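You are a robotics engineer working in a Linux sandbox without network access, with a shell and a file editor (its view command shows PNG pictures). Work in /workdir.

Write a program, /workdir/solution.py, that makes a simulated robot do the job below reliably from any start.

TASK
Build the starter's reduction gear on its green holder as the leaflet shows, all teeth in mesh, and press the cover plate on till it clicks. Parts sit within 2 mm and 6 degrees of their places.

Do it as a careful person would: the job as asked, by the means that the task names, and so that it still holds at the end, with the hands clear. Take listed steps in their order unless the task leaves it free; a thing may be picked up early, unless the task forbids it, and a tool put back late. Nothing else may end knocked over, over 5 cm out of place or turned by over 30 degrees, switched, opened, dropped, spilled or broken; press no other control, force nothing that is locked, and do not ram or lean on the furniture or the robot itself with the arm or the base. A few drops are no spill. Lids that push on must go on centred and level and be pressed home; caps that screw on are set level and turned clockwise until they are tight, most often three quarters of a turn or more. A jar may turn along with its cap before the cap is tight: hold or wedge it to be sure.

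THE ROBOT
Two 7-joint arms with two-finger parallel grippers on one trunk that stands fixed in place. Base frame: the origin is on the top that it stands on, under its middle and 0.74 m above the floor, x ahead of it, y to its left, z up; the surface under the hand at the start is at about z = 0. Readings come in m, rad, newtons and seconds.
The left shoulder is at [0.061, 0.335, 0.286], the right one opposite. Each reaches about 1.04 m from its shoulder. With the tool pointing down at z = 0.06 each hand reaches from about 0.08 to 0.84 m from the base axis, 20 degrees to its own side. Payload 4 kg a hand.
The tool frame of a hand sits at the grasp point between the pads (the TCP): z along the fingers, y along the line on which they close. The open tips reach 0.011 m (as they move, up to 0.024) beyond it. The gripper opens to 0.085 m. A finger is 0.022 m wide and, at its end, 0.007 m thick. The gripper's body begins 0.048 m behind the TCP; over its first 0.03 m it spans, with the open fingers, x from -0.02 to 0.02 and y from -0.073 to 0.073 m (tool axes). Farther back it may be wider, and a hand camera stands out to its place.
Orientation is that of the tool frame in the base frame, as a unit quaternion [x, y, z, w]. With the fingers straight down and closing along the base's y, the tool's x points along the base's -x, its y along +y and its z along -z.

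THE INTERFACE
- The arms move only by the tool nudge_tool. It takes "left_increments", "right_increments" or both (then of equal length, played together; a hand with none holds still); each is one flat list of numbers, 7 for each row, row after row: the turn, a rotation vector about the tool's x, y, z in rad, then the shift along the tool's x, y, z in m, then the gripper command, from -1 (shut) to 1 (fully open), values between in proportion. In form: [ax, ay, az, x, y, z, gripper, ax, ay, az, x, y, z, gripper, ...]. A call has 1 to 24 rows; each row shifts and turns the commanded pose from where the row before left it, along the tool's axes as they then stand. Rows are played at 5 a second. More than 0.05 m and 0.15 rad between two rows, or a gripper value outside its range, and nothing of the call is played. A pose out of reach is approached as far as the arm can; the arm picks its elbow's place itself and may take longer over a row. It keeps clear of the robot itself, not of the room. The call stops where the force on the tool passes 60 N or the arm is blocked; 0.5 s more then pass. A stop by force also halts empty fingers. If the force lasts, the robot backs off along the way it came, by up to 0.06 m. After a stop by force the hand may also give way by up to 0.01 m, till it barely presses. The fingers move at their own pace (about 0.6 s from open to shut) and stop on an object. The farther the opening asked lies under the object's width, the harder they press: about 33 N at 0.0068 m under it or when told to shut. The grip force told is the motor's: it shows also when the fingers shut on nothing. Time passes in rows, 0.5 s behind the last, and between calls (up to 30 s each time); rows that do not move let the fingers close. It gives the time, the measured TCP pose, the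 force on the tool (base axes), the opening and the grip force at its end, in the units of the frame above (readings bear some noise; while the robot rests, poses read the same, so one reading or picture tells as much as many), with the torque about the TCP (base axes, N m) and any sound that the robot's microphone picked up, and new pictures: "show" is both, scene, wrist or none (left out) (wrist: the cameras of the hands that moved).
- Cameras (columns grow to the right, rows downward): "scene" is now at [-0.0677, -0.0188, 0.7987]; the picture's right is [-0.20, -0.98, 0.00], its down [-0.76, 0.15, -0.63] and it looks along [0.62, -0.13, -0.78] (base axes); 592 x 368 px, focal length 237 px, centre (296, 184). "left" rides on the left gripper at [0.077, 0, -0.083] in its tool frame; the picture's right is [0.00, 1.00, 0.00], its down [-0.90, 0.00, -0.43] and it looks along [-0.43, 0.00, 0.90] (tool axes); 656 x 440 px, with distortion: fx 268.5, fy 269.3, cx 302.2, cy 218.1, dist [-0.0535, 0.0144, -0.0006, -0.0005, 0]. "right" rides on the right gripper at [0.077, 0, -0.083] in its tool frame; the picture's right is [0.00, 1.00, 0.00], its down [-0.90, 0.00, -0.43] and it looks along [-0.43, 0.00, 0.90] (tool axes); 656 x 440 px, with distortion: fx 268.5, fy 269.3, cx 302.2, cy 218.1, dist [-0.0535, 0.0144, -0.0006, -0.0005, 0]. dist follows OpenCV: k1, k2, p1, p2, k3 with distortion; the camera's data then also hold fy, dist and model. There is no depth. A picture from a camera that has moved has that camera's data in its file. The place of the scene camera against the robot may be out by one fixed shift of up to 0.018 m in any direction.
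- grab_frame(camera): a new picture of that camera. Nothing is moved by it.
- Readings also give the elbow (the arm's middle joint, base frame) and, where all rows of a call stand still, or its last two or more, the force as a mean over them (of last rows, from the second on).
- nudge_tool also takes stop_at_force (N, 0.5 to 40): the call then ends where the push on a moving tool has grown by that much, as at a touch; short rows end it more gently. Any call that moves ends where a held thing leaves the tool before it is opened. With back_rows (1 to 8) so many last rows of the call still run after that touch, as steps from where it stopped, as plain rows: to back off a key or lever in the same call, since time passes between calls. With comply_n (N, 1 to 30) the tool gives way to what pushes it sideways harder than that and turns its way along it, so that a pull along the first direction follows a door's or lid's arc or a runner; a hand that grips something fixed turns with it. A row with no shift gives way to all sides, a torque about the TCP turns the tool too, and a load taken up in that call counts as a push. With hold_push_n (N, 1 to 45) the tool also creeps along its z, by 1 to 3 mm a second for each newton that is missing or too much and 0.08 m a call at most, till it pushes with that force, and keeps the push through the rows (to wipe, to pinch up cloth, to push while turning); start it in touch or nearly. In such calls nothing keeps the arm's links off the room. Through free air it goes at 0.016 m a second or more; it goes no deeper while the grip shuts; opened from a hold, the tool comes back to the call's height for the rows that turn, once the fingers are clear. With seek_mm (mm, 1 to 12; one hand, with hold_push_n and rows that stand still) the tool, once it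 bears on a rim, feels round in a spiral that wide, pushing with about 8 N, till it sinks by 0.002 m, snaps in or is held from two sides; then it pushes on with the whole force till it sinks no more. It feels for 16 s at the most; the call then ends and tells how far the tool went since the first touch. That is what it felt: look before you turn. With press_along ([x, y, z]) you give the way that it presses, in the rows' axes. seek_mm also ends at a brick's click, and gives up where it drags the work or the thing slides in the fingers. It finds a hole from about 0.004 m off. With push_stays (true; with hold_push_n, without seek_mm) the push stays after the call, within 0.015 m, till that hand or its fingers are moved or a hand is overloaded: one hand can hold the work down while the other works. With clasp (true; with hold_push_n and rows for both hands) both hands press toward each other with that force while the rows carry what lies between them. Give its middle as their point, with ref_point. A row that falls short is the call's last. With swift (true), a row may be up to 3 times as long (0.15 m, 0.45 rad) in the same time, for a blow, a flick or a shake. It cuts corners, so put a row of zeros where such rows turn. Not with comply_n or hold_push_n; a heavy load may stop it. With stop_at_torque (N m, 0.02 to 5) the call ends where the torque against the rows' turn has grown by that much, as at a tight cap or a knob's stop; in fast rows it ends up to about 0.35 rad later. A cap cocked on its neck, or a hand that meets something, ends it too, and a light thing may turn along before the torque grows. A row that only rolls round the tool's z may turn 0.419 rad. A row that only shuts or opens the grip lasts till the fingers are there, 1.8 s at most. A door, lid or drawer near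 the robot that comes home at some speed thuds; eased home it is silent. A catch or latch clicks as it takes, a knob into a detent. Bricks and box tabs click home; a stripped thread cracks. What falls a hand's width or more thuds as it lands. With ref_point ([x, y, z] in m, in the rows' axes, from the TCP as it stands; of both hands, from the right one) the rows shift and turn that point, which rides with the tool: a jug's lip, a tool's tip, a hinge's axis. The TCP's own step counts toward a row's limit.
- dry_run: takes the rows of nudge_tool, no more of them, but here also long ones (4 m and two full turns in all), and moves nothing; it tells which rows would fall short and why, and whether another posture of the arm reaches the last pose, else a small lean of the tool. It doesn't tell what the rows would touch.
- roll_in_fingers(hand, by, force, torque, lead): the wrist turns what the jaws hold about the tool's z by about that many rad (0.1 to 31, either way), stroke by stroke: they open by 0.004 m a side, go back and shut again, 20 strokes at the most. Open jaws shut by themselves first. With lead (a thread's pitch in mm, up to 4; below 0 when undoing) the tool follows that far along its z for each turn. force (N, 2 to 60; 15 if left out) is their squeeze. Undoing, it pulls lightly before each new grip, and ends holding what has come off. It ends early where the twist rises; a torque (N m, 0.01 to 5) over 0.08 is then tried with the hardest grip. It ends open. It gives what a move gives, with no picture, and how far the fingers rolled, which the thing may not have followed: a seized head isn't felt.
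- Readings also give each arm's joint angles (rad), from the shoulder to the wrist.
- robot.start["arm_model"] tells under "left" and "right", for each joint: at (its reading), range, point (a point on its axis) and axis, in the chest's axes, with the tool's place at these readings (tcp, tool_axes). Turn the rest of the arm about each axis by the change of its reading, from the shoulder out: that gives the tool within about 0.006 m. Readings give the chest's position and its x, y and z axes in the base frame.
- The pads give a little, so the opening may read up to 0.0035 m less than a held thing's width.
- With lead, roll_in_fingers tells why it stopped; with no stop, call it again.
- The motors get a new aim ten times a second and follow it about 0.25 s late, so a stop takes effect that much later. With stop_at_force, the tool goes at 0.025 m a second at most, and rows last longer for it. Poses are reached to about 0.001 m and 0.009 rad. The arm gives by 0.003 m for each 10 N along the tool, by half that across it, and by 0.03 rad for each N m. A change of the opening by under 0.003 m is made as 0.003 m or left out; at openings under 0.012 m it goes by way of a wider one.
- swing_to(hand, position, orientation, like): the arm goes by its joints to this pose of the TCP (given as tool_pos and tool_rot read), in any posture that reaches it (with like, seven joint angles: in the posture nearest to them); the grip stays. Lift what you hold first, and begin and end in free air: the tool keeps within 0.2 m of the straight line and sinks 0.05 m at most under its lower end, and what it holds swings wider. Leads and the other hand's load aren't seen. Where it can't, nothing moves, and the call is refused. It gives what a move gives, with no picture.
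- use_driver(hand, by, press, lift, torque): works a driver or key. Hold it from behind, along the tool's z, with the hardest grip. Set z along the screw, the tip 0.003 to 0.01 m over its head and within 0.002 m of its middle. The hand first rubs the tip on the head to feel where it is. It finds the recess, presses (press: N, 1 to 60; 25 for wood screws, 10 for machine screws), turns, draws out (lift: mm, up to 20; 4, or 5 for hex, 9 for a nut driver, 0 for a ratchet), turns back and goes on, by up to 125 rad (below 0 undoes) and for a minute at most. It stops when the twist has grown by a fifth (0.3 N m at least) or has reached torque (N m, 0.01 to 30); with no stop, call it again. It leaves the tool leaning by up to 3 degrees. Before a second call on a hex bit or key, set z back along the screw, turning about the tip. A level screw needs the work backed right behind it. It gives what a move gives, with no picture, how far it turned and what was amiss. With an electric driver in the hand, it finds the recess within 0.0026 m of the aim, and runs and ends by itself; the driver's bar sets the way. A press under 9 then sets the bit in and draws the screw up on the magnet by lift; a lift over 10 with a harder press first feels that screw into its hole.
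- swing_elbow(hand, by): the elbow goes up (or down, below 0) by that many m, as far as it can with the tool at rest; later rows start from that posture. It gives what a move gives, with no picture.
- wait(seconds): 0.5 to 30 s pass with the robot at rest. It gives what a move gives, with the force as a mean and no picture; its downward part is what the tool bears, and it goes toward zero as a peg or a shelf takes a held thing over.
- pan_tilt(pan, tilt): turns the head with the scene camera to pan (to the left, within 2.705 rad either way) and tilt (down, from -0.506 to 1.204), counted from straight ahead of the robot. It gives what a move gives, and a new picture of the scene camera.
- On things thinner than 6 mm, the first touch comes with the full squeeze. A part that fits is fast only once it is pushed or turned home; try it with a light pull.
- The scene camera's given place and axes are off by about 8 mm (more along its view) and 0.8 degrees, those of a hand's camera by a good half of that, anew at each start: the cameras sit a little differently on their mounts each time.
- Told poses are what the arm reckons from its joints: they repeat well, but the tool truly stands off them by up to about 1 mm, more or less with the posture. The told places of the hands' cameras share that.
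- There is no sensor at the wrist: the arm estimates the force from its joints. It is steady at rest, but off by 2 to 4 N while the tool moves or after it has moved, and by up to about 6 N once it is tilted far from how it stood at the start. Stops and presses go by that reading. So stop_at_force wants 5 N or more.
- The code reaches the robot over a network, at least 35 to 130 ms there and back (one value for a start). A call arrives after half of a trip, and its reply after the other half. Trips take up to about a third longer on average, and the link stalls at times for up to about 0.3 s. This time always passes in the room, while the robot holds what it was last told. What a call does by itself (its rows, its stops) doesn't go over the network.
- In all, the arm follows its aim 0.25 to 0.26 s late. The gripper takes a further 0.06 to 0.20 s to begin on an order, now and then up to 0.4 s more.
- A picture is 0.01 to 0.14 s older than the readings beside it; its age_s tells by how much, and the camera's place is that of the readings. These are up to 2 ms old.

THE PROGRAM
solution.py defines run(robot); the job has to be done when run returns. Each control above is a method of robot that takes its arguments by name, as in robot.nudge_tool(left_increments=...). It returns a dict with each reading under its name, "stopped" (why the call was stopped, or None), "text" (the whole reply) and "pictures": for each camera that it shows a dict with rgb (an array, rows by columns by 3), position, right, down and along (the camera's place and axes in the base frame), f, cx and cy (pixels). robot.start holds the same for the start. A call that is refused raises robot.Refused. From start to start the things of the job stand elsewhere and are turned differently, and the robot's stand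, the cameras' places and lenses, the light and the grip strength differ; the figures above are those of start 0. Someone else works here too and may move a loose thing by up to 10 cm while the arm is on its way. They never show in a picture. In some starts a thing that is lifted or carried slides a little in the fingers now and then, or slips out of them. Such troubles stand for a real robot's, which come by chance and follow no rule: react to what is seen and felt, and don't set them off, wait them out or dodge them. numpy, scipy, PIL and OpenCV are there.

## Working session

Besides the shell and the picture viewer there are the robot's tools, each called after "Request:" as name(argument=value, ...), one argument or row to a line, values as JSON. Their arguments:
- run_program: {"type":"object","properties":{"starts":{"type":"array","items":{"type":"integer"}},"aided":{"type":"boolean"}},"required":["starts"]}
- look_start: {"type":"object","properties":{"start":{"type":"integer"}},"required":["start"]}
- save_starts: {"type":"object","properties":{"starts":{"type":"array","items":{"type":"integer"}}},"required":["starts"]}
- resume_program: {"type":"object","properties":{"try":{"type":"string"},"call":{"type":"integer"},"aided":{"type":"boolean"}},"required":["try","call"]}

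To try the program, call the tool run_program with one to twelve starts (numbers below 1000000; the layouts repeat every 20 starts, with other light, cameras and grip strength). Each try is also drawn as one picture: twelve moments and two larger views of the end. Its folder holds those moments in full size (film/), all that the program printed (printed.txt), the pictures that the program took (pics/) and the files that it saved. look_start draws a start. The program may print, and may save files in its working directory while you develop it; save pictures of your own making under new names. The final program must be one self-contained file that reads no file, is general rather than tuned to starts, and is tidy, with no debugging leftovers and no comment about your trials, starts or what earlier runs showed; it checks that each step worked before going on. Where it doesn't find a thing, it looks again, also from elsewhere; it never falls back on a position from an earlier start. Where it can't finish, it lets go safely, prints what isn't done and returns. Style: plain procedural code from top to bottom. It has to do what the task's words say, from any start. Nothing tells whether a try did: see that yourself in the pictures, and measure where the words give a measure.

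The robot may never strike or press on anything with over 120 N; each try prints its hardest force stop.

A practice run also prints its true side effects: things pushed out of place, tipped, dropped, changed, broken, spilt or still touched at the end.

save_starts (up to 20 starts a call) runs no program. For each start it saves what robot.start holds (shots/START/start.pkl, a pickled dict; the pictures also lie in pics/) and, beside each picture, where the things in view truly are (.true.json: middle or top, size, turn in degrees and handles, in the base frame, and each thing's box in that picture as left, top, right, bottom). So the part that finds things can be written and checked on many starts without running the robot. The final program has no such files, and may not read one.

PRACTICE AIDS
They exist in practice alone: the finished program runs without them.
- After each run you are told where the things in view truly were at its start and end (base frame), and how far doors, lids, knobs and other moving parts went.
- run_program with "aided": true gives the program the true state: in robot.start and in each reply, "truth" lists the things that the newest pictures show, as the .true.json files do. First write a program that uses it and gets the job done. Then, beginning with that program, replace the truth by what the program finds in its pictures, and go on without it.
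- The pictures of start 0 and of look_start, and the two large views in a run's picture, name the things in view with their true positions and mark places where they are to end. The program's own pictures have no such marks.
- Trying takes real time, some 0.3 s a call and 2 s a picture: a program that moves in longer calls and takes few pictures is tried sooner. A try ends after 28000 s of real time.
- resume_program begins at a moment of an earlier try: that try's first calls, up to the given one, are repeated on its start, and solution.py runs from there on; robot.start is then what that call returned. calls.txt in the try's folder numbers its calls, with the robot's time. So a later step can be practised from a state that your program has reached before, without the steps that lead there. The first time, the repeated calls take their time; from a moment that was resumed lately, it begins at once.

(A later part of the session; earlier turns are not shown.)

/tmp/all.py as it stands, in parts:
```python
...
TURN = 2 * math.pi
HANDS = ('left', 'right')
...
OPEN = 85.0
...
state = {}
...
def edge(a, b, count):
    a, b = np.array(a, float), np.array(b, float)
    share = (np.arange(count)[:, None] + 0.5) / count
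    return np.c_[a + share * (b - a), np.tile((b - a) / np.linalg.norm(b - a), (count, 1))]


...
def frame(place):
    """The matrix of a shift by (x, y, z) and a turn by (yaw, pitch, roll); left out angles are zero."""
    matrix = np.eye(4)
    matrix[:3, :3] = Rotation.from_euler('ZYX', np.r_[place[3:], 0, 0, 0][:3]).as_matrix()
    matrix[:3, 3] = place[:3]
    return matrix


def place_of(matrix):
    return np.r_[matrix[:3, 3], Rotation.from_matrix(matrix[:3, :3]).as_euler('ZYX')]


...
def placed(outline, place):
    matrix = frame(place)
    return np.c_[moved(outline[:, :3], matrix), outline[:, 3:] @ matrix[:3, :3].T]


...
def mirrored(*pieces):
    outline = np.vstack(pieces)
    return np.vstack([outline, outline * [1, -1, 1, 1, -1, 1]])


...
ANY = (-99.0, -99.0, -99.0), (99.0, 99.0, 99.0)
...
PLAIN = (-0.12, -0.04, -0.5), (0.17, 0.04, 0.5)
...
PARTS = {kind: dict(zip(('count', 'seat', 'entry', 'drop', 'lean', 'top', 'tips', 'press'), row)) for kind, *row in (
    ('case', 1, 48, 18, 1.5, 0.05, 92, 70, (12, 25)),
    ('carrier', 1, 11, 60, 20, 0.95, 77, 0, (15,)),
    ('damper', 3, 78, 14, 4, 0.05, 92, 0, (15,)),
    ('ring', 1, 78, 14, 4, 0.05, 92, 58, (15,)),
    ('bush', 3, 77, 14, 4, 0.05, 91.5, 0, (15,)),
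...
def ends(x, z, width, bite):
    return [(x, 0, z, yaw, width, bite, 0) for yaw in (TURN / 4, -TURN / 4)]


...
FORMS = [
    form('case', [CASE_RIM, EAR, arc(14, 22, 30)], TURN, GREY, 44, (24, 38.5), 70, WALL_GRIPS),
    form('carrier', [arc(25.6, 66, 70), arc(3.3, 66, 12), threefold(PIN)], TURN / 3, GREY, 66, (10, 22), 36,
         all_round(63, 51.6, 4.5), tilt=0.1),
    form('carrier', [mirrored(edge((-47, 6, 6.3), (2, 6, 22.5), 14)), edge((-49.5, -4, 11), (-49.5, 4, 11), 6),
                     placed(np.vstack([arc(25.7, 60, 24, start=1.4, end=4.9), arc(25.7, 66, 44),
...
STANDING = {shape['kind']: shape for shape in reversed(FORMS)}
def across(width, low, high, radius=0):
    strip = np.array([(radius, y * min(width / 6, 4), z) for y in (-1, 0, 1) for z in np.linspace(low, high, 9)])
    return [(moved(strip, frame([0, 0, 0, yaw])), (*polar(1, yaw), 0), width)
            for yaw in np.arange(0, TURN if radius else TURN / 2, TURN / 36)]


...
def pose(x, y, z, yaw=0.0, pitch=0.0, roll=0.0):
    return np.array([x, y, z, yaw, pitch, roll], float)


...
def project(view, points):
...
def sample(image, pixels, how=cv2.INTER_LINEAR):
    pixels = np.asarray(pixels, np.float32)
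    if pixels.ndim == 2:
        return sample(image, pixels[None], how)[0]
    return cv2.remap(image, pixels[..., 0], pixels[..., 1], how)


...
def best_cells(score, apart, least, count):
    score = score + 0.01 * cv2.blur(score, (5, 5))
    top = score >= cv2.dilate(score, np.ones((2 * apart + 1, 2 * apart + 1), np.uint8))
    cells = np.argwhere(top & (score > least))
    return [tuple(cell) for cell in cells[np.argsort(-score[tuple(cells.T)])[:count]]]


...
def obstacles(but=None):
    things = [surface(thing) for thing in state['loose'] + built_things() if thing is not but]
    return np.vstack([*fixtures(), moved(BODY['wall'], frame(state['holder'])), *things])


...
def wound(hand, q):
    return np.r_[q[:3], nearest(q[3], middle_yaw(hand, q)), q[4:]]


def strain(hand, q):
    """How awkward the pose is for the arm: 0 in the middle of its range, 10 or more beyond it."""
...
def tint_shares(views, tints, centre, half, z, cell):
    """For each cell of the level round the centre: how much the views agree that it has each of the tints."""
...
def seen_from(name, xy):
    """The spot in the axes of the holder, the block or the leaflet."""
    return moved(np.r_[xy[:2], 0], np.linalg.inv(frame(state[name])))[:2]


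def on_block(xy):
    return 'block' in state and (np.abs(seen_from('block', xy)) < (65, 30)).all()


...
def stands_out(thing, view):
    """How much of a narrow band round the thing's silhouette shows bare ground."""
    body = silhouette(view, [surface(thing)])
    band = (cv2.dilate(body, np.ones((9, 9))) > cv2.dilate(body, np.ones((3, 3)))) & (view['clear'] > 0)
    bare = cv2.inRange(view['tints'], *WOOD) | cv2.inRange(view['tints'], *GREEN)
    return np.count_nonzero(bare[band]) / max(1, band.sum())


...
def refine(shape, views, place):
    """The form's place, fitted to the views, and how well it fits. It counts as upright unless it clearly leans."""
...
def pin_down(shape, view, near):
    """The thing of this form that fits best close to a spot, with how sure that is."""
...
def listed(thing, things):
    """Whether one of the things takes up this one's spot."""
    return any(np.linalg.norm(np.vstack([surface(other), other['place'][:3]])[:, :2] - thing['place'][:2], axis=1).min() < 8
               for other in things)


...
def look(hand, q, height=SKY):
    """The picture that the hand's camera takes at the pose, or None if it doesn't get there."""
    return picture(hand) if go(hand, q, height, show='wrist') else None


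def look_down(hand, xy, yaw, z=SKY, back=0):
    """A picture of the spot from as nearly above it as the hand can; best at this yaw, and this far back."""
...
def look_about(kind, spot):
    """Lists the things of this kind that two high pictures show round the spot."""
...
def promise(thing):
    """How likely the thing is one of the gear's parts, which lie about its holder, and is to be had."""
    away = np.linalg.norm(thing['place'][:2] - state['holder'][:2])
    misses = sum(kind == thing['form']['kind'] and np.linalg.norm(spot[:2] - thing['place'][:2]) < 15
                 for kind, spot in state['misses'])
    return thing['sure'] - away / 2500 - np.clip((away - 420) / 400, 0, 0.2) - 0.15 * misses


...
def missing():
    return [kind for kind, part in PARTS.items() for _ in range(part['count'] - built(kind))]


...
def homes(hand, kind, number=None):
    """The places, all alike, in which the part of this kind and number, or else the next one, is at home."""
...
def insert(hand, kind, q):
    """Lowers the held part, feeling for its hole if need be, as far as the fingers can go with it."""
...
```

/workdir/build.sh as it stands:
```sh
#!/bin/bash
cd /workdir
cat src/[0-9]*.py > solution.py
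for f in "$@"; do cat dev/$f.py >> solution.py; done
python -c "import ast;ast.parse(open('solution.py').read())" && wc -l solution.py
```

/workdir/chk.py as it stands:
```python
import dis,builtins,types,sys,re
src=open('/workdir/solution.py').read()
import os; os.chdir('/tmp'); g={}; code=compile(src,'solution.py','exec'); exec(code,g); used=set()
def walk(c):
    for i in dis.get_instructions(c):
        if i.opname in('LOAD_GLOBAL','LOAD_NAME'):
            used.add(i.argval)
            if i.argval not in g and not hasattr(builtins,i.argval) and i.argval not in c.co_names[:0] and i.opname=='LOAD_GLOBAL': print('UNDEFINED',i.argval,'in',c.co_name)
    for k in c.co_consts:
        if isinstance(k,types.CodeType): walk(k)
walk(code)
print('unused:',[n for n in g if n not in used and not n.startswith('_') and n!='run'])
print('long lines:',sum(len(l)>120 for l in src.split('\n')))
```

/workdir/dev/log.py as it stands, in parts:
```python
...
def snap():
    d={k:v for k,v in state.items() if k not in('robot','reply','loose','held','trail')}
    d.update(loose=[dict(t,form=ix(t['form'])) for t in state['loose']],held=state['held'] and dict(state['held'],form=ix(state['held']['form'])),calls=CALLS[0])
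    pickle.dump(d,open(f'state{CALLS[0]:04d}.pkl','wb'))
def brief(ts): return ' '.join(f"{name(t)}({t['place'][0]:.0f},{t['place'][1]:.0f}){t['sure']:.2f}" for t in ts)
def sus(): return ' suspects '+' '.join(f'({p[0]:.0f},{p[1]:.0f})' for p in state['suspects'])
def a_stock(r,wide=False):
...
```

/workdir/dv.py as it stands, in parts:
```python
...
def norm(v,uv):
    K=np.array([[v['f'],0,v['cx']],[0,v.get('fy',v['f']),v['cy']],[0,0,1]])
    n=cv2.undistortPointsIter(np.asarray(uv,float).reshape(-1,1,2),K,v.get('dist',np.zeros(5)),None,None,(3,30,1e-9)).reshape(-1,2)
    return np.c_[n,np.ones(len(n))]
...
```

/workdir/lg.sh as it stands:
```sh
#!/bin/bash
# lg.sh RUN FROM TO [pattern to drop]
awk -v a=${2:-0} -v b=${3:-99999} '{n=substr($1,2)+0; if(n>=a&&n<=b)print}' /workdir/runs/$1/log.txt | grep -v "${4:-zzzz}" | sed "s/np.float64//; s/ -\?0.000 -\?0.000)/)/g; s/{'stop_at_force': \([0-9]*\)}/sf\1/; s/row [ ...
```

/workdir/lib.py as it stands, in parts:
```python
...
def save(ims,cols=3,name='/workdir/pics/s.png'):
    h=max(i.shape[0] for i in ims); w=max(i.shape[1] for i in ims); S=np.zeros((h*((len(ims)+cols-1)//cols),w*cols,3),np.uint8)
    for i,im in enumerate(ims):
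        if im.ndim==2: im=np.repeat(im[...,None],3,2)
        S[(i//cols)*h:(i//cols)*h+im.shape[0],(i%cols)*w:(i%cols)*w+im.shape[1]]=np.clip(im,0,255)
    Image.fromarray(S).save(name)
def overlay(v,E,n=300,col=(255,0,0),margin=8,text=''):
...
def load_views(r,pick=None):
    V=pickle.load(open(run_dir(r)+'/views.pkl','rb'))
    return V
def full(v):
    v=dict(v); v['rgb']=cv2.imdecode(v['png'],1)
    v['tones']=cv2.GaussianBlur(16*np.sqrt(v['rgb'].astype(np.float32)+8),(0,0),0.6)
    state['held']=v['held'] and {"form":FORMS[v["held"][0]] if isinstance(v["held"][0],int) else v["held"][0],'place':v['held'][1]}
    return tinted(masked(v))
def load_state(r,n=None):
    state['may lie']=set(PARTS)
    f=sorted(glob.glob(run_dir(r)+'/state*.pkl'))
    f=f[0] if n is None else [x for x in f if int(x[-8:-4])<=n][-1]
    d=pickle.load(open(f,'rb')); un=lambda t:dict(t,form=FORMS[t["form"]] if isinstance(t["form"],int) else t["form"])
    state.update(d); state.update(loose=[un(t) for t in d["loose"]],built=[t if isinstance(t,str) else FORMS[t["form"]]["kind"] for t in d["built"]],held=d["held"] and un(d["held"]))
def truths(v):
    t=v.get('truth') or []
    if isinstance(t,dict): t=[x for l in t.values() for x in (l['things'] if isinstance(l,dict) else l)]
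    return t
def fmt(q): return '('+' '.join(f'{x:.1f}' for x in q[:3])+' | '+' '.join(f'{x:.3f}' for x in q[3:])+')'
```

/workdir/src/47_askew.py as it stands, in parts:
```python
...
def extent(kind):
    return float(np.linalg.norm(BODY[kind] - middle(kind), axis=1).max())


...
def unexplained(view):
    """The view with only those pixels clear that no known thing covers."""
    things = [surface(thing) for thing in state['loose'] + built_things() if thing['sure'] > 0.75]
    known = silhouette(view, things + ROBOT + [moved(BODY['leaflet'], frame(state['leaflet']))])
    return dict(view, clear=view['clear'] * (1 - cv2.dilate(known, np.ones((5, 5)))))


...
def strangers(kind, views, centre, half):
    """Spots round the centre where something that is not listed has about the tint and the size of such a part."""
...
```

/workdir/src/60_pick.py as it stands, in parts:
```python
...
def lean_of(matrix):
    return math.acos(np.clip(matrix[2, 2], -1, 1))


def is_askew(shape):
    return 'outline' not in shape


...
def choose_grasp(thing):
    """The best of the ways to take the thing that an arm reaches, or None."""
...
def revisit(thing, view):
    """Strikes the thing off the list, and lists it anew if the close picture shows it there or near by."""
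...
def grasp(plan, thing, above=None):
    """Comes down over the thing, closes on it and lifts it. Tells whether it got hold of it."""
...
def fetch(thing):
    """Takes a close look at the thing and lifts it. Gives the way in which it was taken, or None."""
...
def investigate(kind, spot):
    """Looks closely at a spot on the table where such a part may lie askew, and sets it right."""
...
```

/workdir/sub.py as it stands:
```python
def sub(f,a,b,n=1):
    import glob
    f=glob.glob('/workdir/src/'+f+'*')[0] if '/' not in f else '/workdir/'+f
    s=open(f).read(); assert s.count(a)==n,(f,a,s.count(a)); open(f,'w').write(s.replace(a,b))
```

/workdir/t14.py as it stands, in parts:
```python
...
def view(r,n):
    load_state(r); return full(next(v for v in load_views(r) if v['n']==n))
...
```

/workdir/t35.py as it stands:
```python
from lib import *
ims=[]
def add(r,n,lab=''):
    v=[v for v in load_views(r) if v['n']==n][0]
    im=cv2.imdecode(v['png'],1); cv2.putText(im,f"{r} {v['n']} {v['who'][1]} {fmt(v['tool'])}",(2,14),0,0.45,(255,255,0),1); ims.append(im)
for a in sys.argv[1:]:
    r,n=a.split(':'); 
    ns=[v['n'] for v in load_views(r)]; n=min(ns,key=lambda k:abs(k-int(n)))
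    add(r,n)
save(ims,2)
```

```bash
cd /workdir; cat > ed5.py <<'E'
from sub import sub
sub('17','''[mirrored(edge((-7, 0, 8), (-7, 7, 8), 5), edge((-6, 8, 8), (6, 8, 8), 8),
                             edge((-2, 3, 8), (5, 3, 8), 6), edge((7, 4.5, 8), (7, 7.5, 8), 3),
                             edge((-3, 0, 8), (-3, 2, 8), 2))],''','''[mirrored(edge((-6.7, 0, 7.5), (-6.7, 7, 7.5), 5), edge((-6, 8, 8), (6, 8, 8), 8),
                             edge((-3, 3, 8), (5, 3, 8), 6), edge((7, 4.5, 8), (7, 7.5, 8), 3),
                             edge((-3.8, 0, 8), (-3.8, 2, 8), 2))],''')
sub('30','''    seen = sample(view['clear'], across[:, [0, -1]], cv2.INTER_NEAREST).min(axis=1) > 0
''','''    glare = profile.min(axis=(1, 2)) > 3 * 253
    seen = (sample(view['clear'], across[:, [0, -1]], cv2.INTER_NEAREST).min(axis=1) > 0) & ~glare
''')
E
python ed5.py; for d in runs/03[0-9]_* runs/040_*; do [ -f $d/log.txt ] && grep "revisit carrier-lying" $d/log.txt | sed "s/^\[\([0-9]*\).*carrier-lying (\([^ ]*\) \([^ ]*\) \([^ ]*\) | \([^ ]*\) [^)]*) ->.*/${d#runs/} \1 \2 \3 \4 \5/"; done > o1.txt; wc -l o1.txt; cat > t39.py <<'E'
from lib import *
cache={}; ims=[]; S=[]
sh=FORMS[2]
for l in open('o1.txt'):
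    r,n,x,y,z,yaw=l.split(); n=int(n)
    if r not in cache: cache={r:load_views(r)}
    load_state(r,n); raw=[v for v in cache[r] if v['n']<=n][-1]; raw['held']=None; v=full(raw); p=pose(float(x),float(y),float(z),float(yaw))
    t=pin_down(sh,v,np.r_[p[:2],0])
    T=[t for t in truths(v) if 'carrier' in t['name']]
    print(r,n,'%.2f'%t['sure'],fmt(t['place']),[(x['centre'],x['tilt']) for x in T])
    ims.append(overlay(v,placed(sh['outline'],t['place']),300,text=f"{r} {n} {t['sure']:.2f}"))
    S.append((r,n,raw,t['place']))
pickle.dump(S,open('lying.pkl','wb'))
save(ims[:20],4)
E
python t39.py
```

```text
38 o1.txt
031_start18 97 0.62 (269.1 -52.1 -0.7 | 3.407 0.000 0.000) [([0.281, -0.052, 0.018], 71)]
031_start18 134 0.48 (347.3 -169.8 -0.9 | 2.299 0.000 0.000) [([0.166, -0.011, 0.037], 137)]
031_start18 149 0.33 (172.6 -24.9 -0.8 | 2.552 0.000 0.000) [([0.166, -0.011, 0.037], 137)]
031_start18 262 0.24 (579.9 262.0 -0.9 | 3.368 0.000 0.000) [([0.166, -0.011, 0.037], 137)]
031_start18 634 0.41 (591.8 59.9 -0.9 | 0.845 0.000 0.000) [([0.166, -0.011, 0.037], 137)]
031_start8 74 0.59 (431.1 10.6 -0.9 | 5.833 0.000 0.000) [([0.422, 0.016, 0.018], 71)]
031_start8 92 0.62 (255.6 183.6 -0.8 | 5.474 0.000 0.000) [([0.248, 0.192, 0.018], 71)]
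032_start27 94 0.55 (92.3 -79.1 -0.7 | 0.867 0.000 0.000) [([0.086, -0.088, 0.018], 71)]
032_start27 378 0.26 (517.5 -325.7 -0.7 | 2.825 0.000 0.000) [([0.086, -0.088, 0.018], 71)]
032_start28 87 0.60 (432.1 9.9 -1.0 | 5.828 0.000 0.000) [([0.422, 0.016, 0.018], 71)]
032_start28 105 0.63 (258.9 185.8 -1.1 | 5.531 0.000 0.000) [([0.25, 0.194, 0.018], 71)]
032_start37 79 0.71 (284.0 120.3 -0.8 | 2.367 0.000 0.000) [([0.292, 0.113, 0.018], 72)]
036_start18 135 0.45 (349.4 -170.6 -1.0 | 2.422 0.000 0.000) [([0.166, -0.011, 0.037], 137)]
036_start18 143 0.27 (172.8 -1.6 -0.7 | 1.030 0.000 0.000) [([0.166, -0.011, 0.037], 137)]
036_start18 347 0.00 (173.8 1.3 -0.8 | 0.000 0.000 0.000) [([0.166, -0.011, 0.037], 137)]
036_start18 479 0.00 (509.0 -21.5 -0.8 | 0.000 0.000 0.000) [([0.166, -0.011, 0.037], 137)]
038_start18 135 0.45 (349.4 -170.5 -1.0 | 2.427 0.000 0.000) [([0.166, -0.011, 0.037], 137)]
038_start18 143 0.27 (171.0 2.0 -0.9 | 1.120 0.000 0.000) [([0.166, -0.011, 0.037], 137)]
038_start18 178 0.60 (297.3 -41.0 -0.8 | 3.135 0.000 0.000) [([0.308, -0.041, 0.018], 71)]
038_start18 180 0.54 (297.3 -41.0 -0.7 | 3.132 0.000 0.000) [([0.308, -0.041, 0.018], 71)]
038_start18 188 0.54 (297.3 -41.2 -0.7 | 3.136 0.000 0.000) [([0.308, -0.041, 0.018], 71)]
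038_start18 232 0.69 (124.3 -58.9 -1.4 | 3.115 0.000 0.000) [([0.136, -0.059, 0.018], 72)]
038_start18 254 0.66 (135.5 -15.8 -1.4 | 3.145 0.000 0.000) [([0.147, -0.016, 0.018], 72)]
038_start18 275 0.45 (135.7 -15.7 -1.0 | 3.108 0.000 0.000) [([0.147, -0.015, 0.018], 72)]
038_start18 295 0.69 (135.6 -15.5 -1.4 | 3.146 0.000 0.000) [([0.147, -0.015, 0.018], 72)]
038_start18 315 0.65 (136.4 -14.0 -1.2 | 3.129 0.000 0.000) [([0.147, -0.014, 0.018], 71)]
038_start18 335 0.66 (135.3 -15.1 -1.0 | 3.125 0.000 0.000) [([0.146, -0.015, 0.018], 71)]
038_start18 355 0.63 (135.7 -18.3 -1.2 | 3.175 0.000 0.000) [([0.147, -0.018, 0.018], 71)]
038_start18 375 0.42 (136.1 -18.4 -1.2 | 3.136 0.000 0.000) [([0.147, -0.017, 0.018], 71)]
038_start18 382 0.45 (135.6 -18.5 -1.0 | 3.115 0.000 0.000) [([0.147, -0.017, 0.018], 71)]
040_start42 102 0.36 (470.6 86.5 -0.9 | 3.783 0.000 0.000) [([0.469, 0.085, 0.037], 137)]
040_start42 143 0.62 (112.1 148.4 -1.0 | 6.249 0.000 0.000) [([0.101, 0.148, 0.018], 71)]
040_start47 115 0.67 (430.9 8.5 -0.6 | 4.445 0.000 0.000) [([0.434, 0.019, 0.018], 71)]
040_start47 135 0.58 (218.7 51.4 -0.7 | 4.651 0.000 0.000) [([0.22, 0.062, 0.018], 71)]
040_start48 88 0.74 (431.4 11.9 -0.5 | 5.838 0.000 0.000) [([0.422, 0.016, 0.018], 71)]
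040_start48 108 0.76 (254.9 184.4 -0.4 | 5.487 0.000 0.000) [([0.248, 0.192, 0.018], 71)]
040_start49 165 0.32 (228.8 -14.4 -1.1 | 4.686 0.000 0.000) [([0.219, -0.002, 0.018], 71)]
040_start49 222 0.53 (163.1 -82.9 -1.1 | 3.974 0.000 0.000) [([0.171, -0.075, 0.018], 71)]
```

View /workdir/pics/s.png

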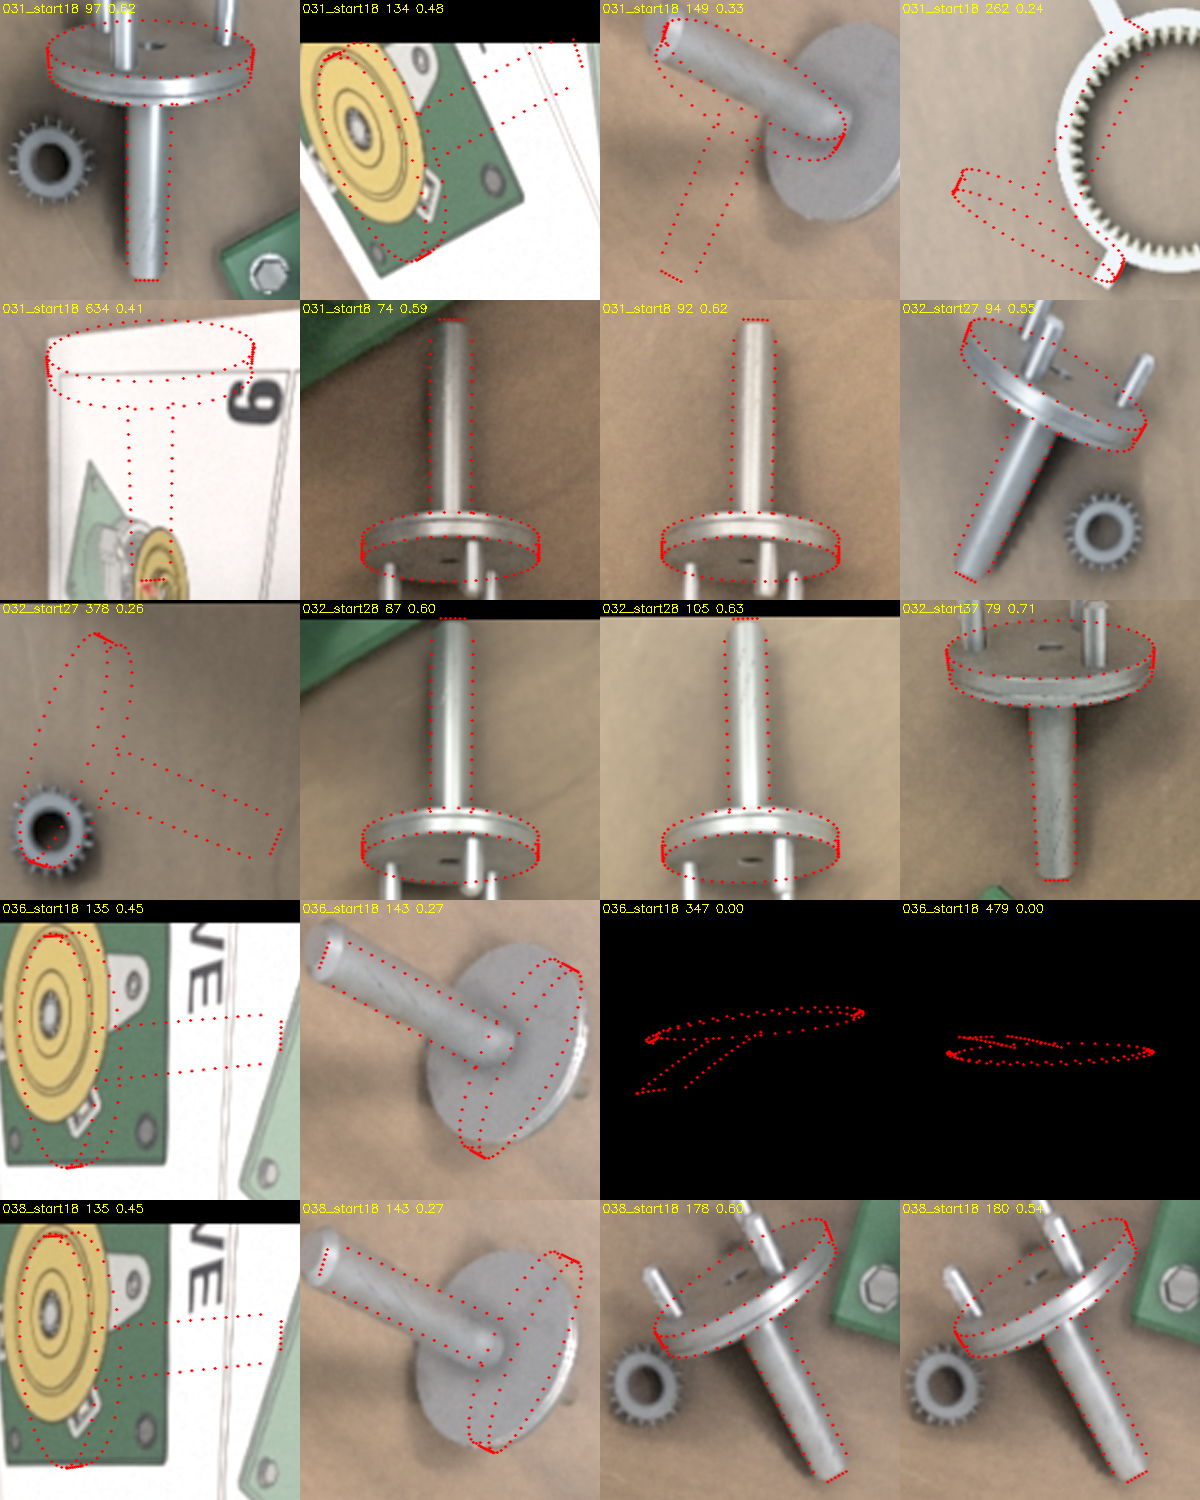

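```bash
cd /workdir; python t35.py 040_start49:164 040_start49:221 040_start42:91 040_start41:104 ; W=170 ./lg.sh 040_start42 80 100 DRY;  W=170 ./lg.sh 040_start41 56 115 DRY; W=170 ./lg.sh 040_start40 530 545 DRY; W=170 ./lg.sh 040_start49 414 430 DRY
```

```text
[84] choose carrier (right, (431.0 45.5 79.1 | -1.346), 0, 51.6, 63.6, deep 4.5)
[86] revisit carrier (431.0 45.5 -0.2 | 1.795) -> (carrier, (431.9 46.5 -0.3 | 1.805), (0.8))
[87] choose carrier (right, (431.9 46.5 79.0 | -1.337), 0, 51.6, 63.6, deep 4.5)
[90] play move r (431.6 46.5 97.1 | -1.340 0.000 -0.003) e (-0.3 -0.0 -0.4 | -0.003 0.000 -0.003) F [-0.8, 0.3, 0.5] w 63.9 sf12  
[90] refine 1 (0.8 0.3 -0.0 | 0.052) 0.17
[92] grasp False w 63.9 None
[94] revisit carrier (431.9 46.5 -0.3 | 1.805) -> None
[99] ABOUT (431.9 46.5 -0.3 | 1.805) carrier-lying(465,81)0.53  suspects 
[100] choose carrier-lying (right, (451.3 74.8 37.5 | -2.689 0.600 0.000), 0, 51.6, 63.6, deep 8.0)
[56] choose case (right, (175.7 151.6 56.7 | -3.358), 0, 8.0, 20.0, deep 11.0)
[59] revisit case (183.9 188.5 -0.7 | 4.195) -> (case, (184.2 189.6 0.1 | 4.192), (0.92))
[60] choose case (right, (175.7 226.5 57.6 | -2.914), 0, 8.0, 20.0, deep 11.0)
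[63] play move r (175.8 226.5 82.5 | -2.911 -0.000 0.002) e (0.1 0.0 -0.1 | 0.003 -0.000 0.002) F [-0.6, -0.4, 0.3] w 20.0 sf12  
[63] refine 1 (0.2 0.3 0.1 | 0.000) 0.8
[63] refine 2 (0.0 0.1 -0.2 | 0.000) 0.86
[64] play move r (175.9 226.2 57.2 | -2.911 -0.000 0.002) e (0.2 -0.3 -0.2 | 0.003 -0.000 0.002) F [0.2, -0.9, 1.7] w 20.0 sf9  
[67] grasp True w 8.0 (0.1 37.8 -57.6 | 0.824)
[69] play move r (226.7 129.4 166.9 | -2.215 0.004 -0.004) e (-103.0 194.8 -0.7 | -1.393 0.004 -0.004) F [-0.2, -0.6, -0.3] w 0.0 {}  the held thing left the tool; the co
[76] ABOUT (226.7 129.4 166.9 | -2.215 0.004 -0.004) case(237,131)0.84  suspects (442,389)
[77] choose case (right, (262.9 158.0 57.6 | -0.757), 0, 8.0, 20.0, deep 11.0)
[79] revisit case (237.0 130.6 0.1 | 4.703) -> (case, (236.6 130.8 -0.1 | 4.703), (0.9))
[80] choose case (right, (262.5 158.3 57.4 | -0.756), 0, 8.0, 20.0, deep 11.0)
[83] play move r (263.0 158.6 82.4 | -0.760 -0.004 0.001) e (0.5 0.3 0.0 | -0.004 -0.004 0.001) F [-0.5, -0.8, -0.5] w 20.0 sf12  
[83] refine 1 (-0.1 0.3 0.1 | 0.000) 0.89
[83] refine 2 (-0.0 0.1 -0.2 | 0.000) 0.88
[84] play move r (262.6 158.3 57.7 | -0.760 0.003 -0.003) e (0.1 -0.0 0.5 | -0.004 0.003 -0.003) F [0.6, -1.2, -0.2] w 20.0 sf9  
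[87] grasp True w 8.0 (0.1 -37.8 -58.1 | -0.824 -0.003 0.003)
[91] play move r (192.7 197.8 63.6 | -0.741 0.006 0.004) e (-0.4 0.1 -0.2 | 0.006 0.002 0.004) F [-0.4, -0.2, -1.9] w 8.0 sf9  
[92] play move r (192.9 198.1 57.6 | -0.747 0.004 -0.001) e (-0.2 0.4 0.8 | -0.000 0.000 -0.001) F [0.7, -0.1, 0.0] w 8.0 sf6  
[96] PUT DOWN None
[97] choose case (right, (193.0 197.8 57.2 | -0.747), 0, 8.0, 20.0, deep 11.0)
[99] revisit case (167.3 170.0 -0.3 | 4.712) -> (case, (167.1 170.6 -0.1 | 4.706), (0.91))
[100] choose case (right, (193.0 198.2 57.4 | -0.753), 0, 8.0, 20.0, deep 11.0)
[103] play move r (192.4 198.3 81.6 | -0.758 -0.001 0.003) e (-0.6 0.1 -0.8 | -0.005 -0.001 0.003) F [0.0, -1.0, 1.5] w 19.6 sf12  
[103] refine 1 (-0.6 -0.4 0.0 | -0.005) 0.13
[105] grasp False w 19.6 None
[107] revisit case (167.1 170.6 -0.1 | 4.706) -> None
[112] ABOUT (167.1 170.6 -0.1 | 4.706) case(87,183)0.79  suspects (410,423)
[113] choose case (right, (74.5 147.1 57.4 | -0.338), 0, 8.0, 20.0, deep 11.0)
[115] revisit case (87.1 182.7 -0.1 | 4.674) -> (case, (86.7 182.6 0.1 | 4.674), (0.93))
[531] choose planet (left, (405.2 -189.5 30.4 | 1.745), 0, 24.3, 36.3, deep 4.8)
[533] revisit planet (405.2 -189.5 -0.9 | 0.000) -> (planet, (405.1 -190.4 -0.9 | -0.170), (0.8))
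[534] choose planet (left, (405.1 -190.4 30.5 | 1.924), 0, 24.3, 36.3, deep 4.8)
[537] play move l (405.2 -190.5 49.5 | 1.926 -0.003 -0.000) e (0.1 -0.1 0.2 | 0.002 -0.003 -0.000) F [0.7, 0.6, 1.2] w 36.5 sf12  
[537] refine 1 (-0.8 0.3 0.0 | 0.000) 0.14
[539] grasp False w 36.5 None
[541] revisit planet (405.1 -190.4 -0.9 | -0.170) -> (planet, (343.8 -170.0 -0.9 | -0.072), (0.59))
[542] choose planet (left, (343.8 -170.0 30.4 | 2.023), 0, 24.3, 36.3, deep 4.8)
[544] revisit planet (343.8 -170.0 -0.9 | -0.072) -> (planet, (344.1 -170.2 -0.9 | -0.080), (0.67))
[545] choose planet (left, (344.1 -170.2 30.4 | 2.015), 0, 24.3, 36.3, deep 4.8)
[415] revisit damper (475.7 69.6 -0.4 | 0.090) -> (damper, (478.3 69.5 -0.3 | 0.086), (0.87))
[416] choose damper (right, (478.3 69.5 32.7 | -1.485), 0, 8.2, 20.2, deep 5.5)
[419] play move r (478.5 69.3 51.9 | -1.485 0.000 -0.003) e (0.2 -0.2 -0.3 | 0.000 0.000 -0.003) F [0.2, -1.1, 5.2] w 19.9 sf12  
[419] refine 1 (-0.1 0.9 0.0 | -0.006) 0.84
[419] refine 2 (-0.0 0.1 -0.8 | -0.006) 0.83
[420] play move r (476.7 70.5 37.3 | -1.493 0.003 0.000) e (-1.6 0.9 5.5 | -0.002 0.003 0.000) F [1.3, -1.4, 3.1] w 19.9 sf9  TOUCH
[422] grasp False w 19.9 None
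[424] revisit damper (478.3 69.6 -1.2 | 0.080) -> (damper, (478.3 69.6 -0.4 | 0.063), (0.81))
[425] choose damper (right, (478.3 69.6 32.6 | -1.508), 0, 8.2, 20.2, deep 5.5)
[428] play move r (478.9 69.7 52.6 | -1.507 0.003 0.000) e (0.6 0.1 0.5 | 0.001 0.003 0.000) F [0.8, -1.1, 5.3] w 20.4 sf12  
[428] refine 1 (0.0 0.7 -0.0 | 0.004) 0.84
[428] refine 2 (0.1 0.1 -0.7 | -0.000) 0.81
[429] play move r (477.3 70.3 33.5 | -1.504 -0.001 0.001) e (-1.1 0.5 1.6 | 0.004 -0.001 0.001) F [-1.4, 0.1, 6.4] w 19.9 sf9  
```

View /workdir/pics/s.png

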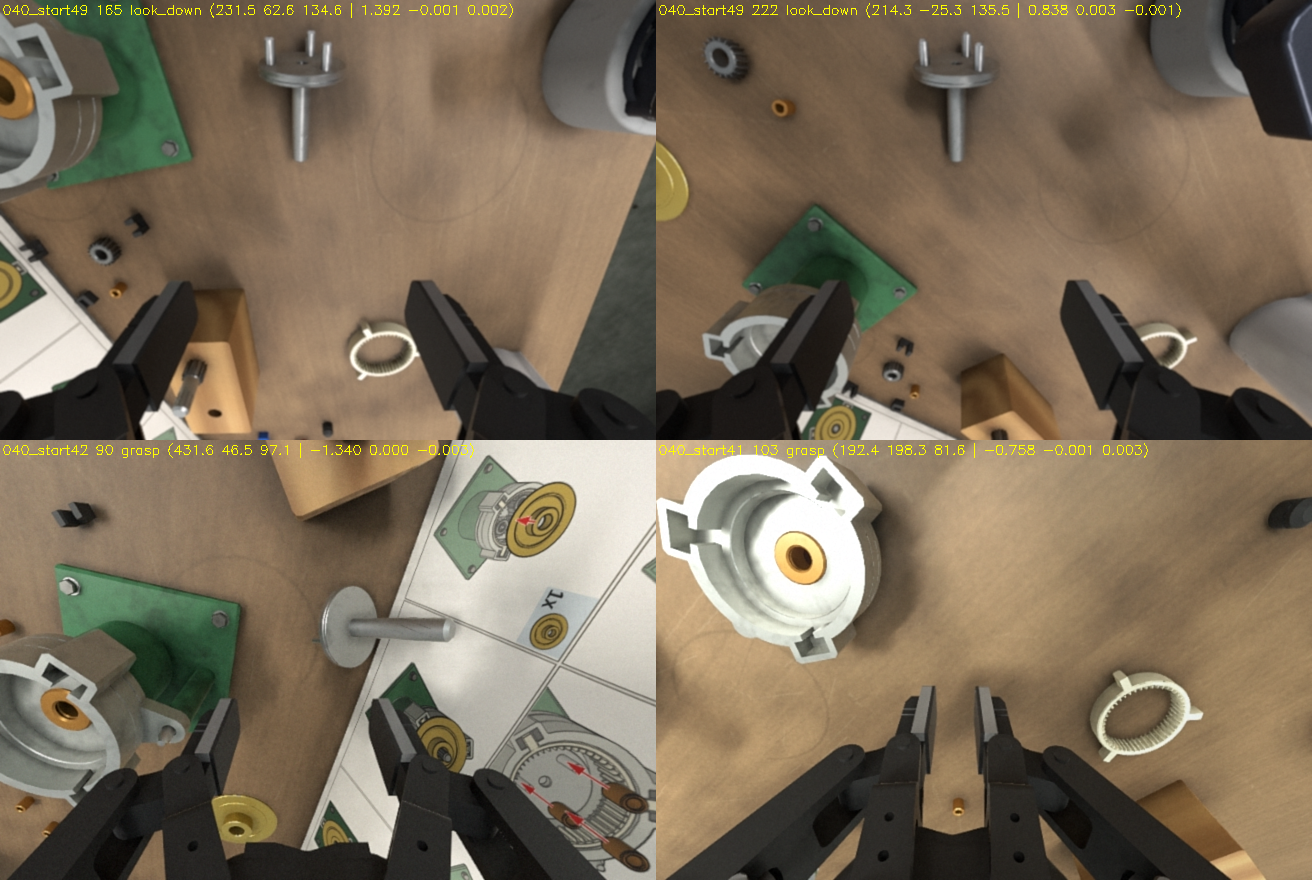

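```bash
cd /workdir; cp -r src src_040; cat > ed6.py <<'E'
from sub import sub
# ground / could_lie
sub('45','''def ground(shape, xy):
    """The height of what the form would rest on at this spot, or None if it could not be there."""
    (x, y), (behind, beside) = seen_from('holder', xy), seen_from('leaflet', xy)
    on_tower, on_bolt = math.hypot(x, y) < 34, math.hypot(abs(x - 12.5) - 50.5, abs(y) - 48) < 10
    if on_tower or on_bolt or behind > (0 if abs(beside) < 230 else 150):
        return None
    if shape is STANDING['sun']:
        return 0 if np.linalg.norm(state.get('block', xy)[:2] - xy) < 160 else None
    if on_block(xy) and shape['around'] < 30:
        return 63
    return 6 if -50 < x < 75 and abs(y) < 60 else 0
''','''def could_lie(xy):
    """Whether a loose thing could be at this spot: not on the holder's tower or bolts, nor on or behind the leaflet."""
    (x, y), (behind, beside) = seen_from('holder', xy), seen_from('leaflet', xy)
    on_tower, on_bolt = math.hypot(x, y) < 34, math.hypot(abs(x - 12.5) - 50.5, abs(y) - 48) < 10
    return not (on_tower or on_bolt or behind > (0 if abs(beside) < 230 else 150))


def ground(shape, xy):
    """The height of what the form would rest on at this spot, or None if it could not be there."""
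    x, y = seen_from('holder', xy)
    if not could_lie(xy):
        return None
    if shape is STANDING['sun']:
        return None if 'block' in state and np.linalg.norm(seen_from('block', xy)) > 160 else 0
    if on_block(xy) and shape['around'] < 30:
        return 63
    return 6 if -50 < x < 75 and abs(y) < 60 else 0
''')
sub('47','''    things = [thing for thing in things if ground(shape, thing['place']) is not None and not listed(thing, state['loose'])
              and thing['place'][0] > -40 and promise(thing) > 0.3]
    return [thing['place'] for thing in sorted(things, key=promise, reverse=True)[:3]]
''','''    things = [thing for thing in things if could_lie(thing['place']) and thing['place'][0] > -40]
    return sorted((thing for thing in things if not listed(thing, state['loose'])), key=promise, reverse=True)[:3]
''')
sub('47','''    """Spots round the centre where something that is not listed has about the tint and the size of such a part."""
    size, shape = extent(kind), STANDING[kind]
    views = [unexplained(view) for view in views]
''','''    """Things round the centre that are not listed, and have about the tint and the size of such a part."""
    size, views = extent(kind), [unexplained(view) for view in views]
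''')
sub('47',"{'form': shape, 'place': points[cell]","{'form': STANDING[kind], 'place': points[cell]")
sub('45','''def pin_down(shape, view, near):''','''def judged(shape, view, place):
    """The thing of this form that fits best from that place on, with how sure that is."""
    place, sure = refine(shape, [view], place)
    thing = {'form': shape, 'place': place, 'sure': sure}
    if shape['around'] < 30:
        thing['sure'] *= stands_out(thing, view)
    elif shape is LYING_CARRIER:
        thing['sure'] = min(1, 1.2 * sure)  # its round, bright edges are faint
    return thing


def pin_down(shape, view, near):''')
sub('45','''    found = []
    for spot in best_cells(score, 1, 0.7 * score.max() - 0.01, 3):
        place, sure = refine(shape, [view], pose(*points[spot][:2], floor, yaws[best[spot]]))
        if shape['around'] < 30 and size < 30:
            sure *= stands_out({'form': shape, 'place': place}, view)
        found.append({'form': shape, 'place': place, 'sure': sure})
    return max(found, key=lambda thing: thing['sure'])
''','''    found = [judged(shape, view, pose(*points[spot][:2], floor, yaws[best[spot]]))
             for spot in best_cells(score, 1, 0.7 * score.max() - 0.01, 3)]
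    return max(found, key=lambda thing: thing['sure'])
''')
sub('45','''def shows_slot(view, place):
    """Whether a damper, seen from above, is darker in its middle than at its two ends."""
    light = [sample(view['tints'], project(view, placed(edge((-2, y, 14), (2, y, 14), 5), place)[:, :3]))[:, 2].mean()
             for y in (-6, -1.5, 0, 1.5, 6)]
    return min(light[0], light[4]) - min(light[1:4]) > 0.11
''','''def tint_along(view, place, a, b):
    return sample(view['tints'], project(view, placed(edge(a, b, 5), place)[:, :3])).mean(axis=0)


def shows_slot(view, place):
    """Whether an upright damper, seen from above, is darker in its middle than at its two ends."""
    light = [tint_along(view, place, (-2, y, 14), (2, y, 14))[2] for y in (-6, -1.5, 0, 1.5, 6)]
    return min(light[0], light[4]) - min(light[1:4]) > 0.11


def slot_angle(view, place):
    """The direction in which a lying damper's slot opens: there the table's warm tint shows through."""
    ahead, behind = (tint_along(view, place, (x, -1.5, 8), (x, 1.5, 8))[0] for x in (5, -5))
    return place[3] + (0 if ahead > behind else TURN / 2)
''')
sub('17','''STANDING = {shape['kind']: shape for shape in reversed(FORMS)}
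''','''STANDING = {shape['kind']: shape for shape in reversed(FORMS)}
LYING_CARRIER, LYING_DAMPER = FORMS[2], FORMS[4]
''')
# survey: clutter, suspects
sub('50','''    state['suspects'] = strangers(missing()[0], views, centre, half)
''','''    if not len(state['clutter']):
        note_clutter(views, centre, half)
    suspect(strangers(missing()[0], views, centre, half))


def note_clutter(views, centre, half):
    """Notes the spots where something lies that is none of the gear's parts, as far as they are known."""
    (plain, seen), points = tint_shares(views, [PLAIN, ANY], centre, half, 5, 4)
    clutter = points[seen - plain > 0.5][:, :2]
    for kind, part in PARTS.items():
        for thing in listed_as(kind)[:part['count']]:
            clutter = clutter[np.linalg.norm(clutter - thing['place'][:2], axis=1) > extent(kind) + 15]
    state['clutter'] = clutter
''')
sub('50','''        state['suspects'] = strangers(kind, views, spot, 260)
''','''        suspect(strangers(kind, views, spot, 260))


def suspect(things):
    """Adds to the things that are worth a closer look."""
    for thing in state['suspects']:
        if all(np.linalg.norm(thing['place'][:2] - new['place'][:2]) > 20 for new in things):
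            things.append(thing)
    state['suspects'] = sorted((thing for thing in things if promise(thing) > 0.3), key=promise, reverse=True)[:3]
''')
sub('50','''    return thing['sure'] - away / 2500 - np.clip((away - 420) / 400, 0, 0.2) - 0.15 * misses
''','''    cluttered = np.linalg.norm(state['clutter'] - thing['place'][:2], axis=1).min(initial=99) < 5
    far = np.clip((away - 420) / 80, 0, 1)
    return thing['sure'] - away / 2500 - 0.2 * far - (0.15 + 0.5 * far) * cluttered - 0.15 * misses


def listed_as(kind):
    """The listed things of this kind that are worth going for, the most promising first."""
    things = [thing for thing in state['loose'] if thing['form']['kind'] == kind and promise(thing) > 0.3]
    return sorted(things, key=promise, reverse=True)
''')
sub('90',"'suspects': [],","'suspects': [], 'clutter': np.zeros((0, 2)),")
# pick
sub('60','''    seen = pin_down(thing['form'], view, np.r_[near, ground(thing['form'], near) or 0])
''','''    seen = max(pin_down(thing['form'], view, np.r_[near, ground(thing['form'], near) or 0]),
               judged(thing['form'], view, thing['place']), key=lambda seen: seen['sure'])
''')
sub('60','''    if seen['form'] is STANDING['damper'] or''','''    elif seen['form'] is LYING_DAMPER:
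        seen = judged(LYING_DAMPER, view, pose(*seen['place'][:3], slot_angle(view, seen['place'])))
    elif seen['form'] is STANDING['damper'] or''')
sub('60','''    kind, plan = thing['form']['kind'], choose_grasp(thing)
    for _ in range(3):
        hand = state['at work']
        state['width'][hand] = OPEN
        above = look_down(hand, thing['place'], (plan['pose'] if plan else state['aim'][hand])[3])
        expected, thing = thing['place'], revisit(thing, above)
        if thing is None:
            state['misses'].append((kind, expected))
            return look_about(kind, expected)
        plan = choose_grasp(thing)
        if plan and plan['hand'] == hand and np.linalg.norm(thing['place'][:2] - expected[:2]) < 25:
            if grasp(plan, thing, above):
                return plan
    state['misses'].append((kind, thing['place']))
    state['suspects'].insert(0, thing['place'])
    thing['sure'] = 0.0
    return None
''','''    kind, plan, tried = thing['form']['kind'], choose_grasp(thing), False
    for _ in range(4):
        hand = state['at work']
        state['width'][hand] = OPEN
        yaw = (plan['pose'] if plan else state['aim'][hand])[3]
        above = look_down(hand, thing['place'], yaw, back=0 if is_small(kind) else 15)
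        expected, thing = thing['place'], revisit(thing, above)
        if thing is None:
            state['misses'].append((kind, expected))
            return look_about(kind, expected)
        plan, shift = choose_grasp(thing), np.linalg.norm(thing['place'][:2] - expected[:2])
        if plan is None and shift < 25:
            break
        if plan and plan['hand'] == hand and shift < 25:
            if grasp(plan, thing, None if tried and shift < 2 else above):
                return plan
            tried = True
    state['loose'] = [other for other in state['loose'] if other is not thing]
    return investigate(kind, thing['place'])
''')
sub('60','''def rests(shape, relation):''','''def is_small(kind):
    return extent(kind) < 25


def rests(shape, relation):''')
sub('60',"small = extent(shape['kind']) < 25","small = is_small(shape['kind'])")
sub('60',"obstacles(thing), extent(kind) < 25","obstacles(thing), is_small(kind)")
sub('60',"cost += 5 * rank + max(0, fall - 8) + ","cost += 5 * rank + max(0, fall - 8) / (4 if shape else 1) + ")
sub('60','''        slant = lean_of(np.linalg.inv(frame(shape['origin'])) @ grasp)
        detour = 1 if is_askew(shape) else 0 if slant < PARTS[kind]['lean'] else 1 + rests(shape, np.linalg.inv(grasp))[0][0]
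        for hand in (hand for hand in HANDS if costs[hand] < 10):
''','''        relation = np.linalg.inv(grasp) @ frame(shape['origin'])
        slant = lean_of(relation)
        for hand in (hand for hand in HANDS if costs[hand] < 10):
            detour = 1 if is_askew(shape) else 1 + rests(shape, np.linalg.inv(grasp))[0][0]
            if not is_askew(shape) and slant < PARTS[kind]['lean']:
                awkward = min(strain(hand, entry) for entry in entries(hand, kind, relation))
                detour, costs[hand] = (0, costs[hand] + awkward) if awkward < 10 else (detour, costs[hand])
''')
sub('70','''def built_things():''','''def entries(hand, kind, relation):
    """The poses in which the hand would hold the part at home, given the place of its own axes in the hand's."""
    return [wound(hand, place_of(frame(home) @ np.linalg.inv(relation))) for home in homes(hand, kind)]


def built_things():''')
sub('70','''    relation = frame(state['held']['place']) @ frame(state['held']['form']['origin'])
    poses = [wound(hand, place_of(frame(home) @ np.linalg.inv(relation))) for home in homes(hand, kind)]
''','''    poses = entries(hand, kind, frame(state['held']['place']) @ frame(state['held']['form']['origin']))
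''')
sub('70','''    for _ in range(16):
        things = [thing for thing in state['loose'] if thing['form']['kind'] == kind and promise(thing) > 0.3]
        if things:
            plan = fetch(max(things, key=promise))
        elif state['suspects']:
            plan = investigate(kind, state['suspects'].pop(0))
''','''    for _ in range(24):
        if listed_as(kind):
            plan = fetch(listed_as(kind)[0])
        elif state['suspects']:
            plan = investigate(kind, state['suspects'].pop(0)['place'])
''')
E
python ed6.py; sed -i "s/f'({p\[0\]:.0f},{p\[1\]:.0f})' for p in state\['suspects'\]/f\"({p['place'][0]:.0f},{p['place'][1]:.0f}){promise(p):.2f}\" for p in state['suspects']/; s/'robot','reply','loose','held','trail')/'robot','reply','loose','held','trail','suspects')/" dev/log.py; grep -n "def sus\|'trail'" dev/log.py; sed -i "s/    state\['may lie'\]=set(PARTS)/    state['may lie']=set(PARTS); state['clutter']=np.zeros((0,2))/; s/    state.update(d); state.update(loose=\[un/    state.update(d); state.update(suspects=[],loose=[un/" lib.py; ./build.sh; python chk.py | tail -8; grep -h "press.*cover\|press True.*snap\|press .* snap" runs/03[12]_*/log.txt runs/040*/log.txt | wc -l; grep -c "BUILT cover True" runs/03[12]_*/log.txt runs/040*/log.txt | grep -c ":1"
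```

```text
45:    d={k:v for k,v in state.items() if k not in('robot','reply','loose','held','trail','suspects')}
49:def sus(): return ' suspects '+' '.join(f"({p['place'][0]:.0f},{p['place'][1]:.0f}){promise(p):.2f}" for p in state['suspects'])
1787 solution.py
unused: []
long lines: 22
5
15
```

```bash
cd /workdir; for f in runs/03[12]_*/log.txt runs/040*/log.txt; do if grep -q "BUILT cover True" $f; then echo "$f $(grep -c "snap" $f) $(grep -B9 "BUILT cover True" $f | grep -o "hold_push_n.: [0-9]*}.*\|press .*" | tr '\n' ' ' | cut -c1-170)"; fi; done
```

```text
runs/032_start23/log.txt 1 hold_push_n': 15}   hold_push_n': 25}  snap press True 
runs/032_start24/log.txt 1 hold_push_n': 15}   hold_push_n': 25}  snap press True 
runs/032_start25/log.txt 1 hold_push_n': 15}   hold_push_n': 25}  snap press True 
runs/032_start28/log.txt 1 hold_push_n': 15}   hold_push_n': 25}  snap press True 
runs/032_start29/log.txt 1 hold_push_n': 15}   hold_push_n': 25}  snap press True 
runs/032_start32/log.txt 1 hold_push_n': 15}   hold_push_n': 25}  snap press True 
runs/032_start34/log.txt 1 hold_push_n': 15}   hold_push_n': 25}  snap press True 
runs/032_start37/log.txt 1 hold_push_n': 15}   hold_push_n': 25}  snap press True 
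runs/032_start38/log.txt 1 hold_push_n': 15}   hold_push_n': 25}  snap press True 
runs/032_start39/log.txt 1 hold_push_n': 15}   hold_push_n': 25}  snap press True 
runs/040_start40/log.txt 2 hold_push_n': 15}   hold_push_n': 25}  snap press True   snap    
runs/040_start44/log.txt 2 hold_push_n': 15}   hold_push_n': 25}  snap press True   snap    
runs/040_start45/log.txt 2 hold_push_n': 15}   hold_push_n': 25}  snap press True   snap    
runs/040_start47/log.txt 2 hold_push_n': 15}   hold_push_n': 25}  snap press True   snap    
runs/040_start50/log.txt 2 hold_push_n': 15}   hold_push_n': 25}   hold_push_n': 35}  snap press True    snap    
```

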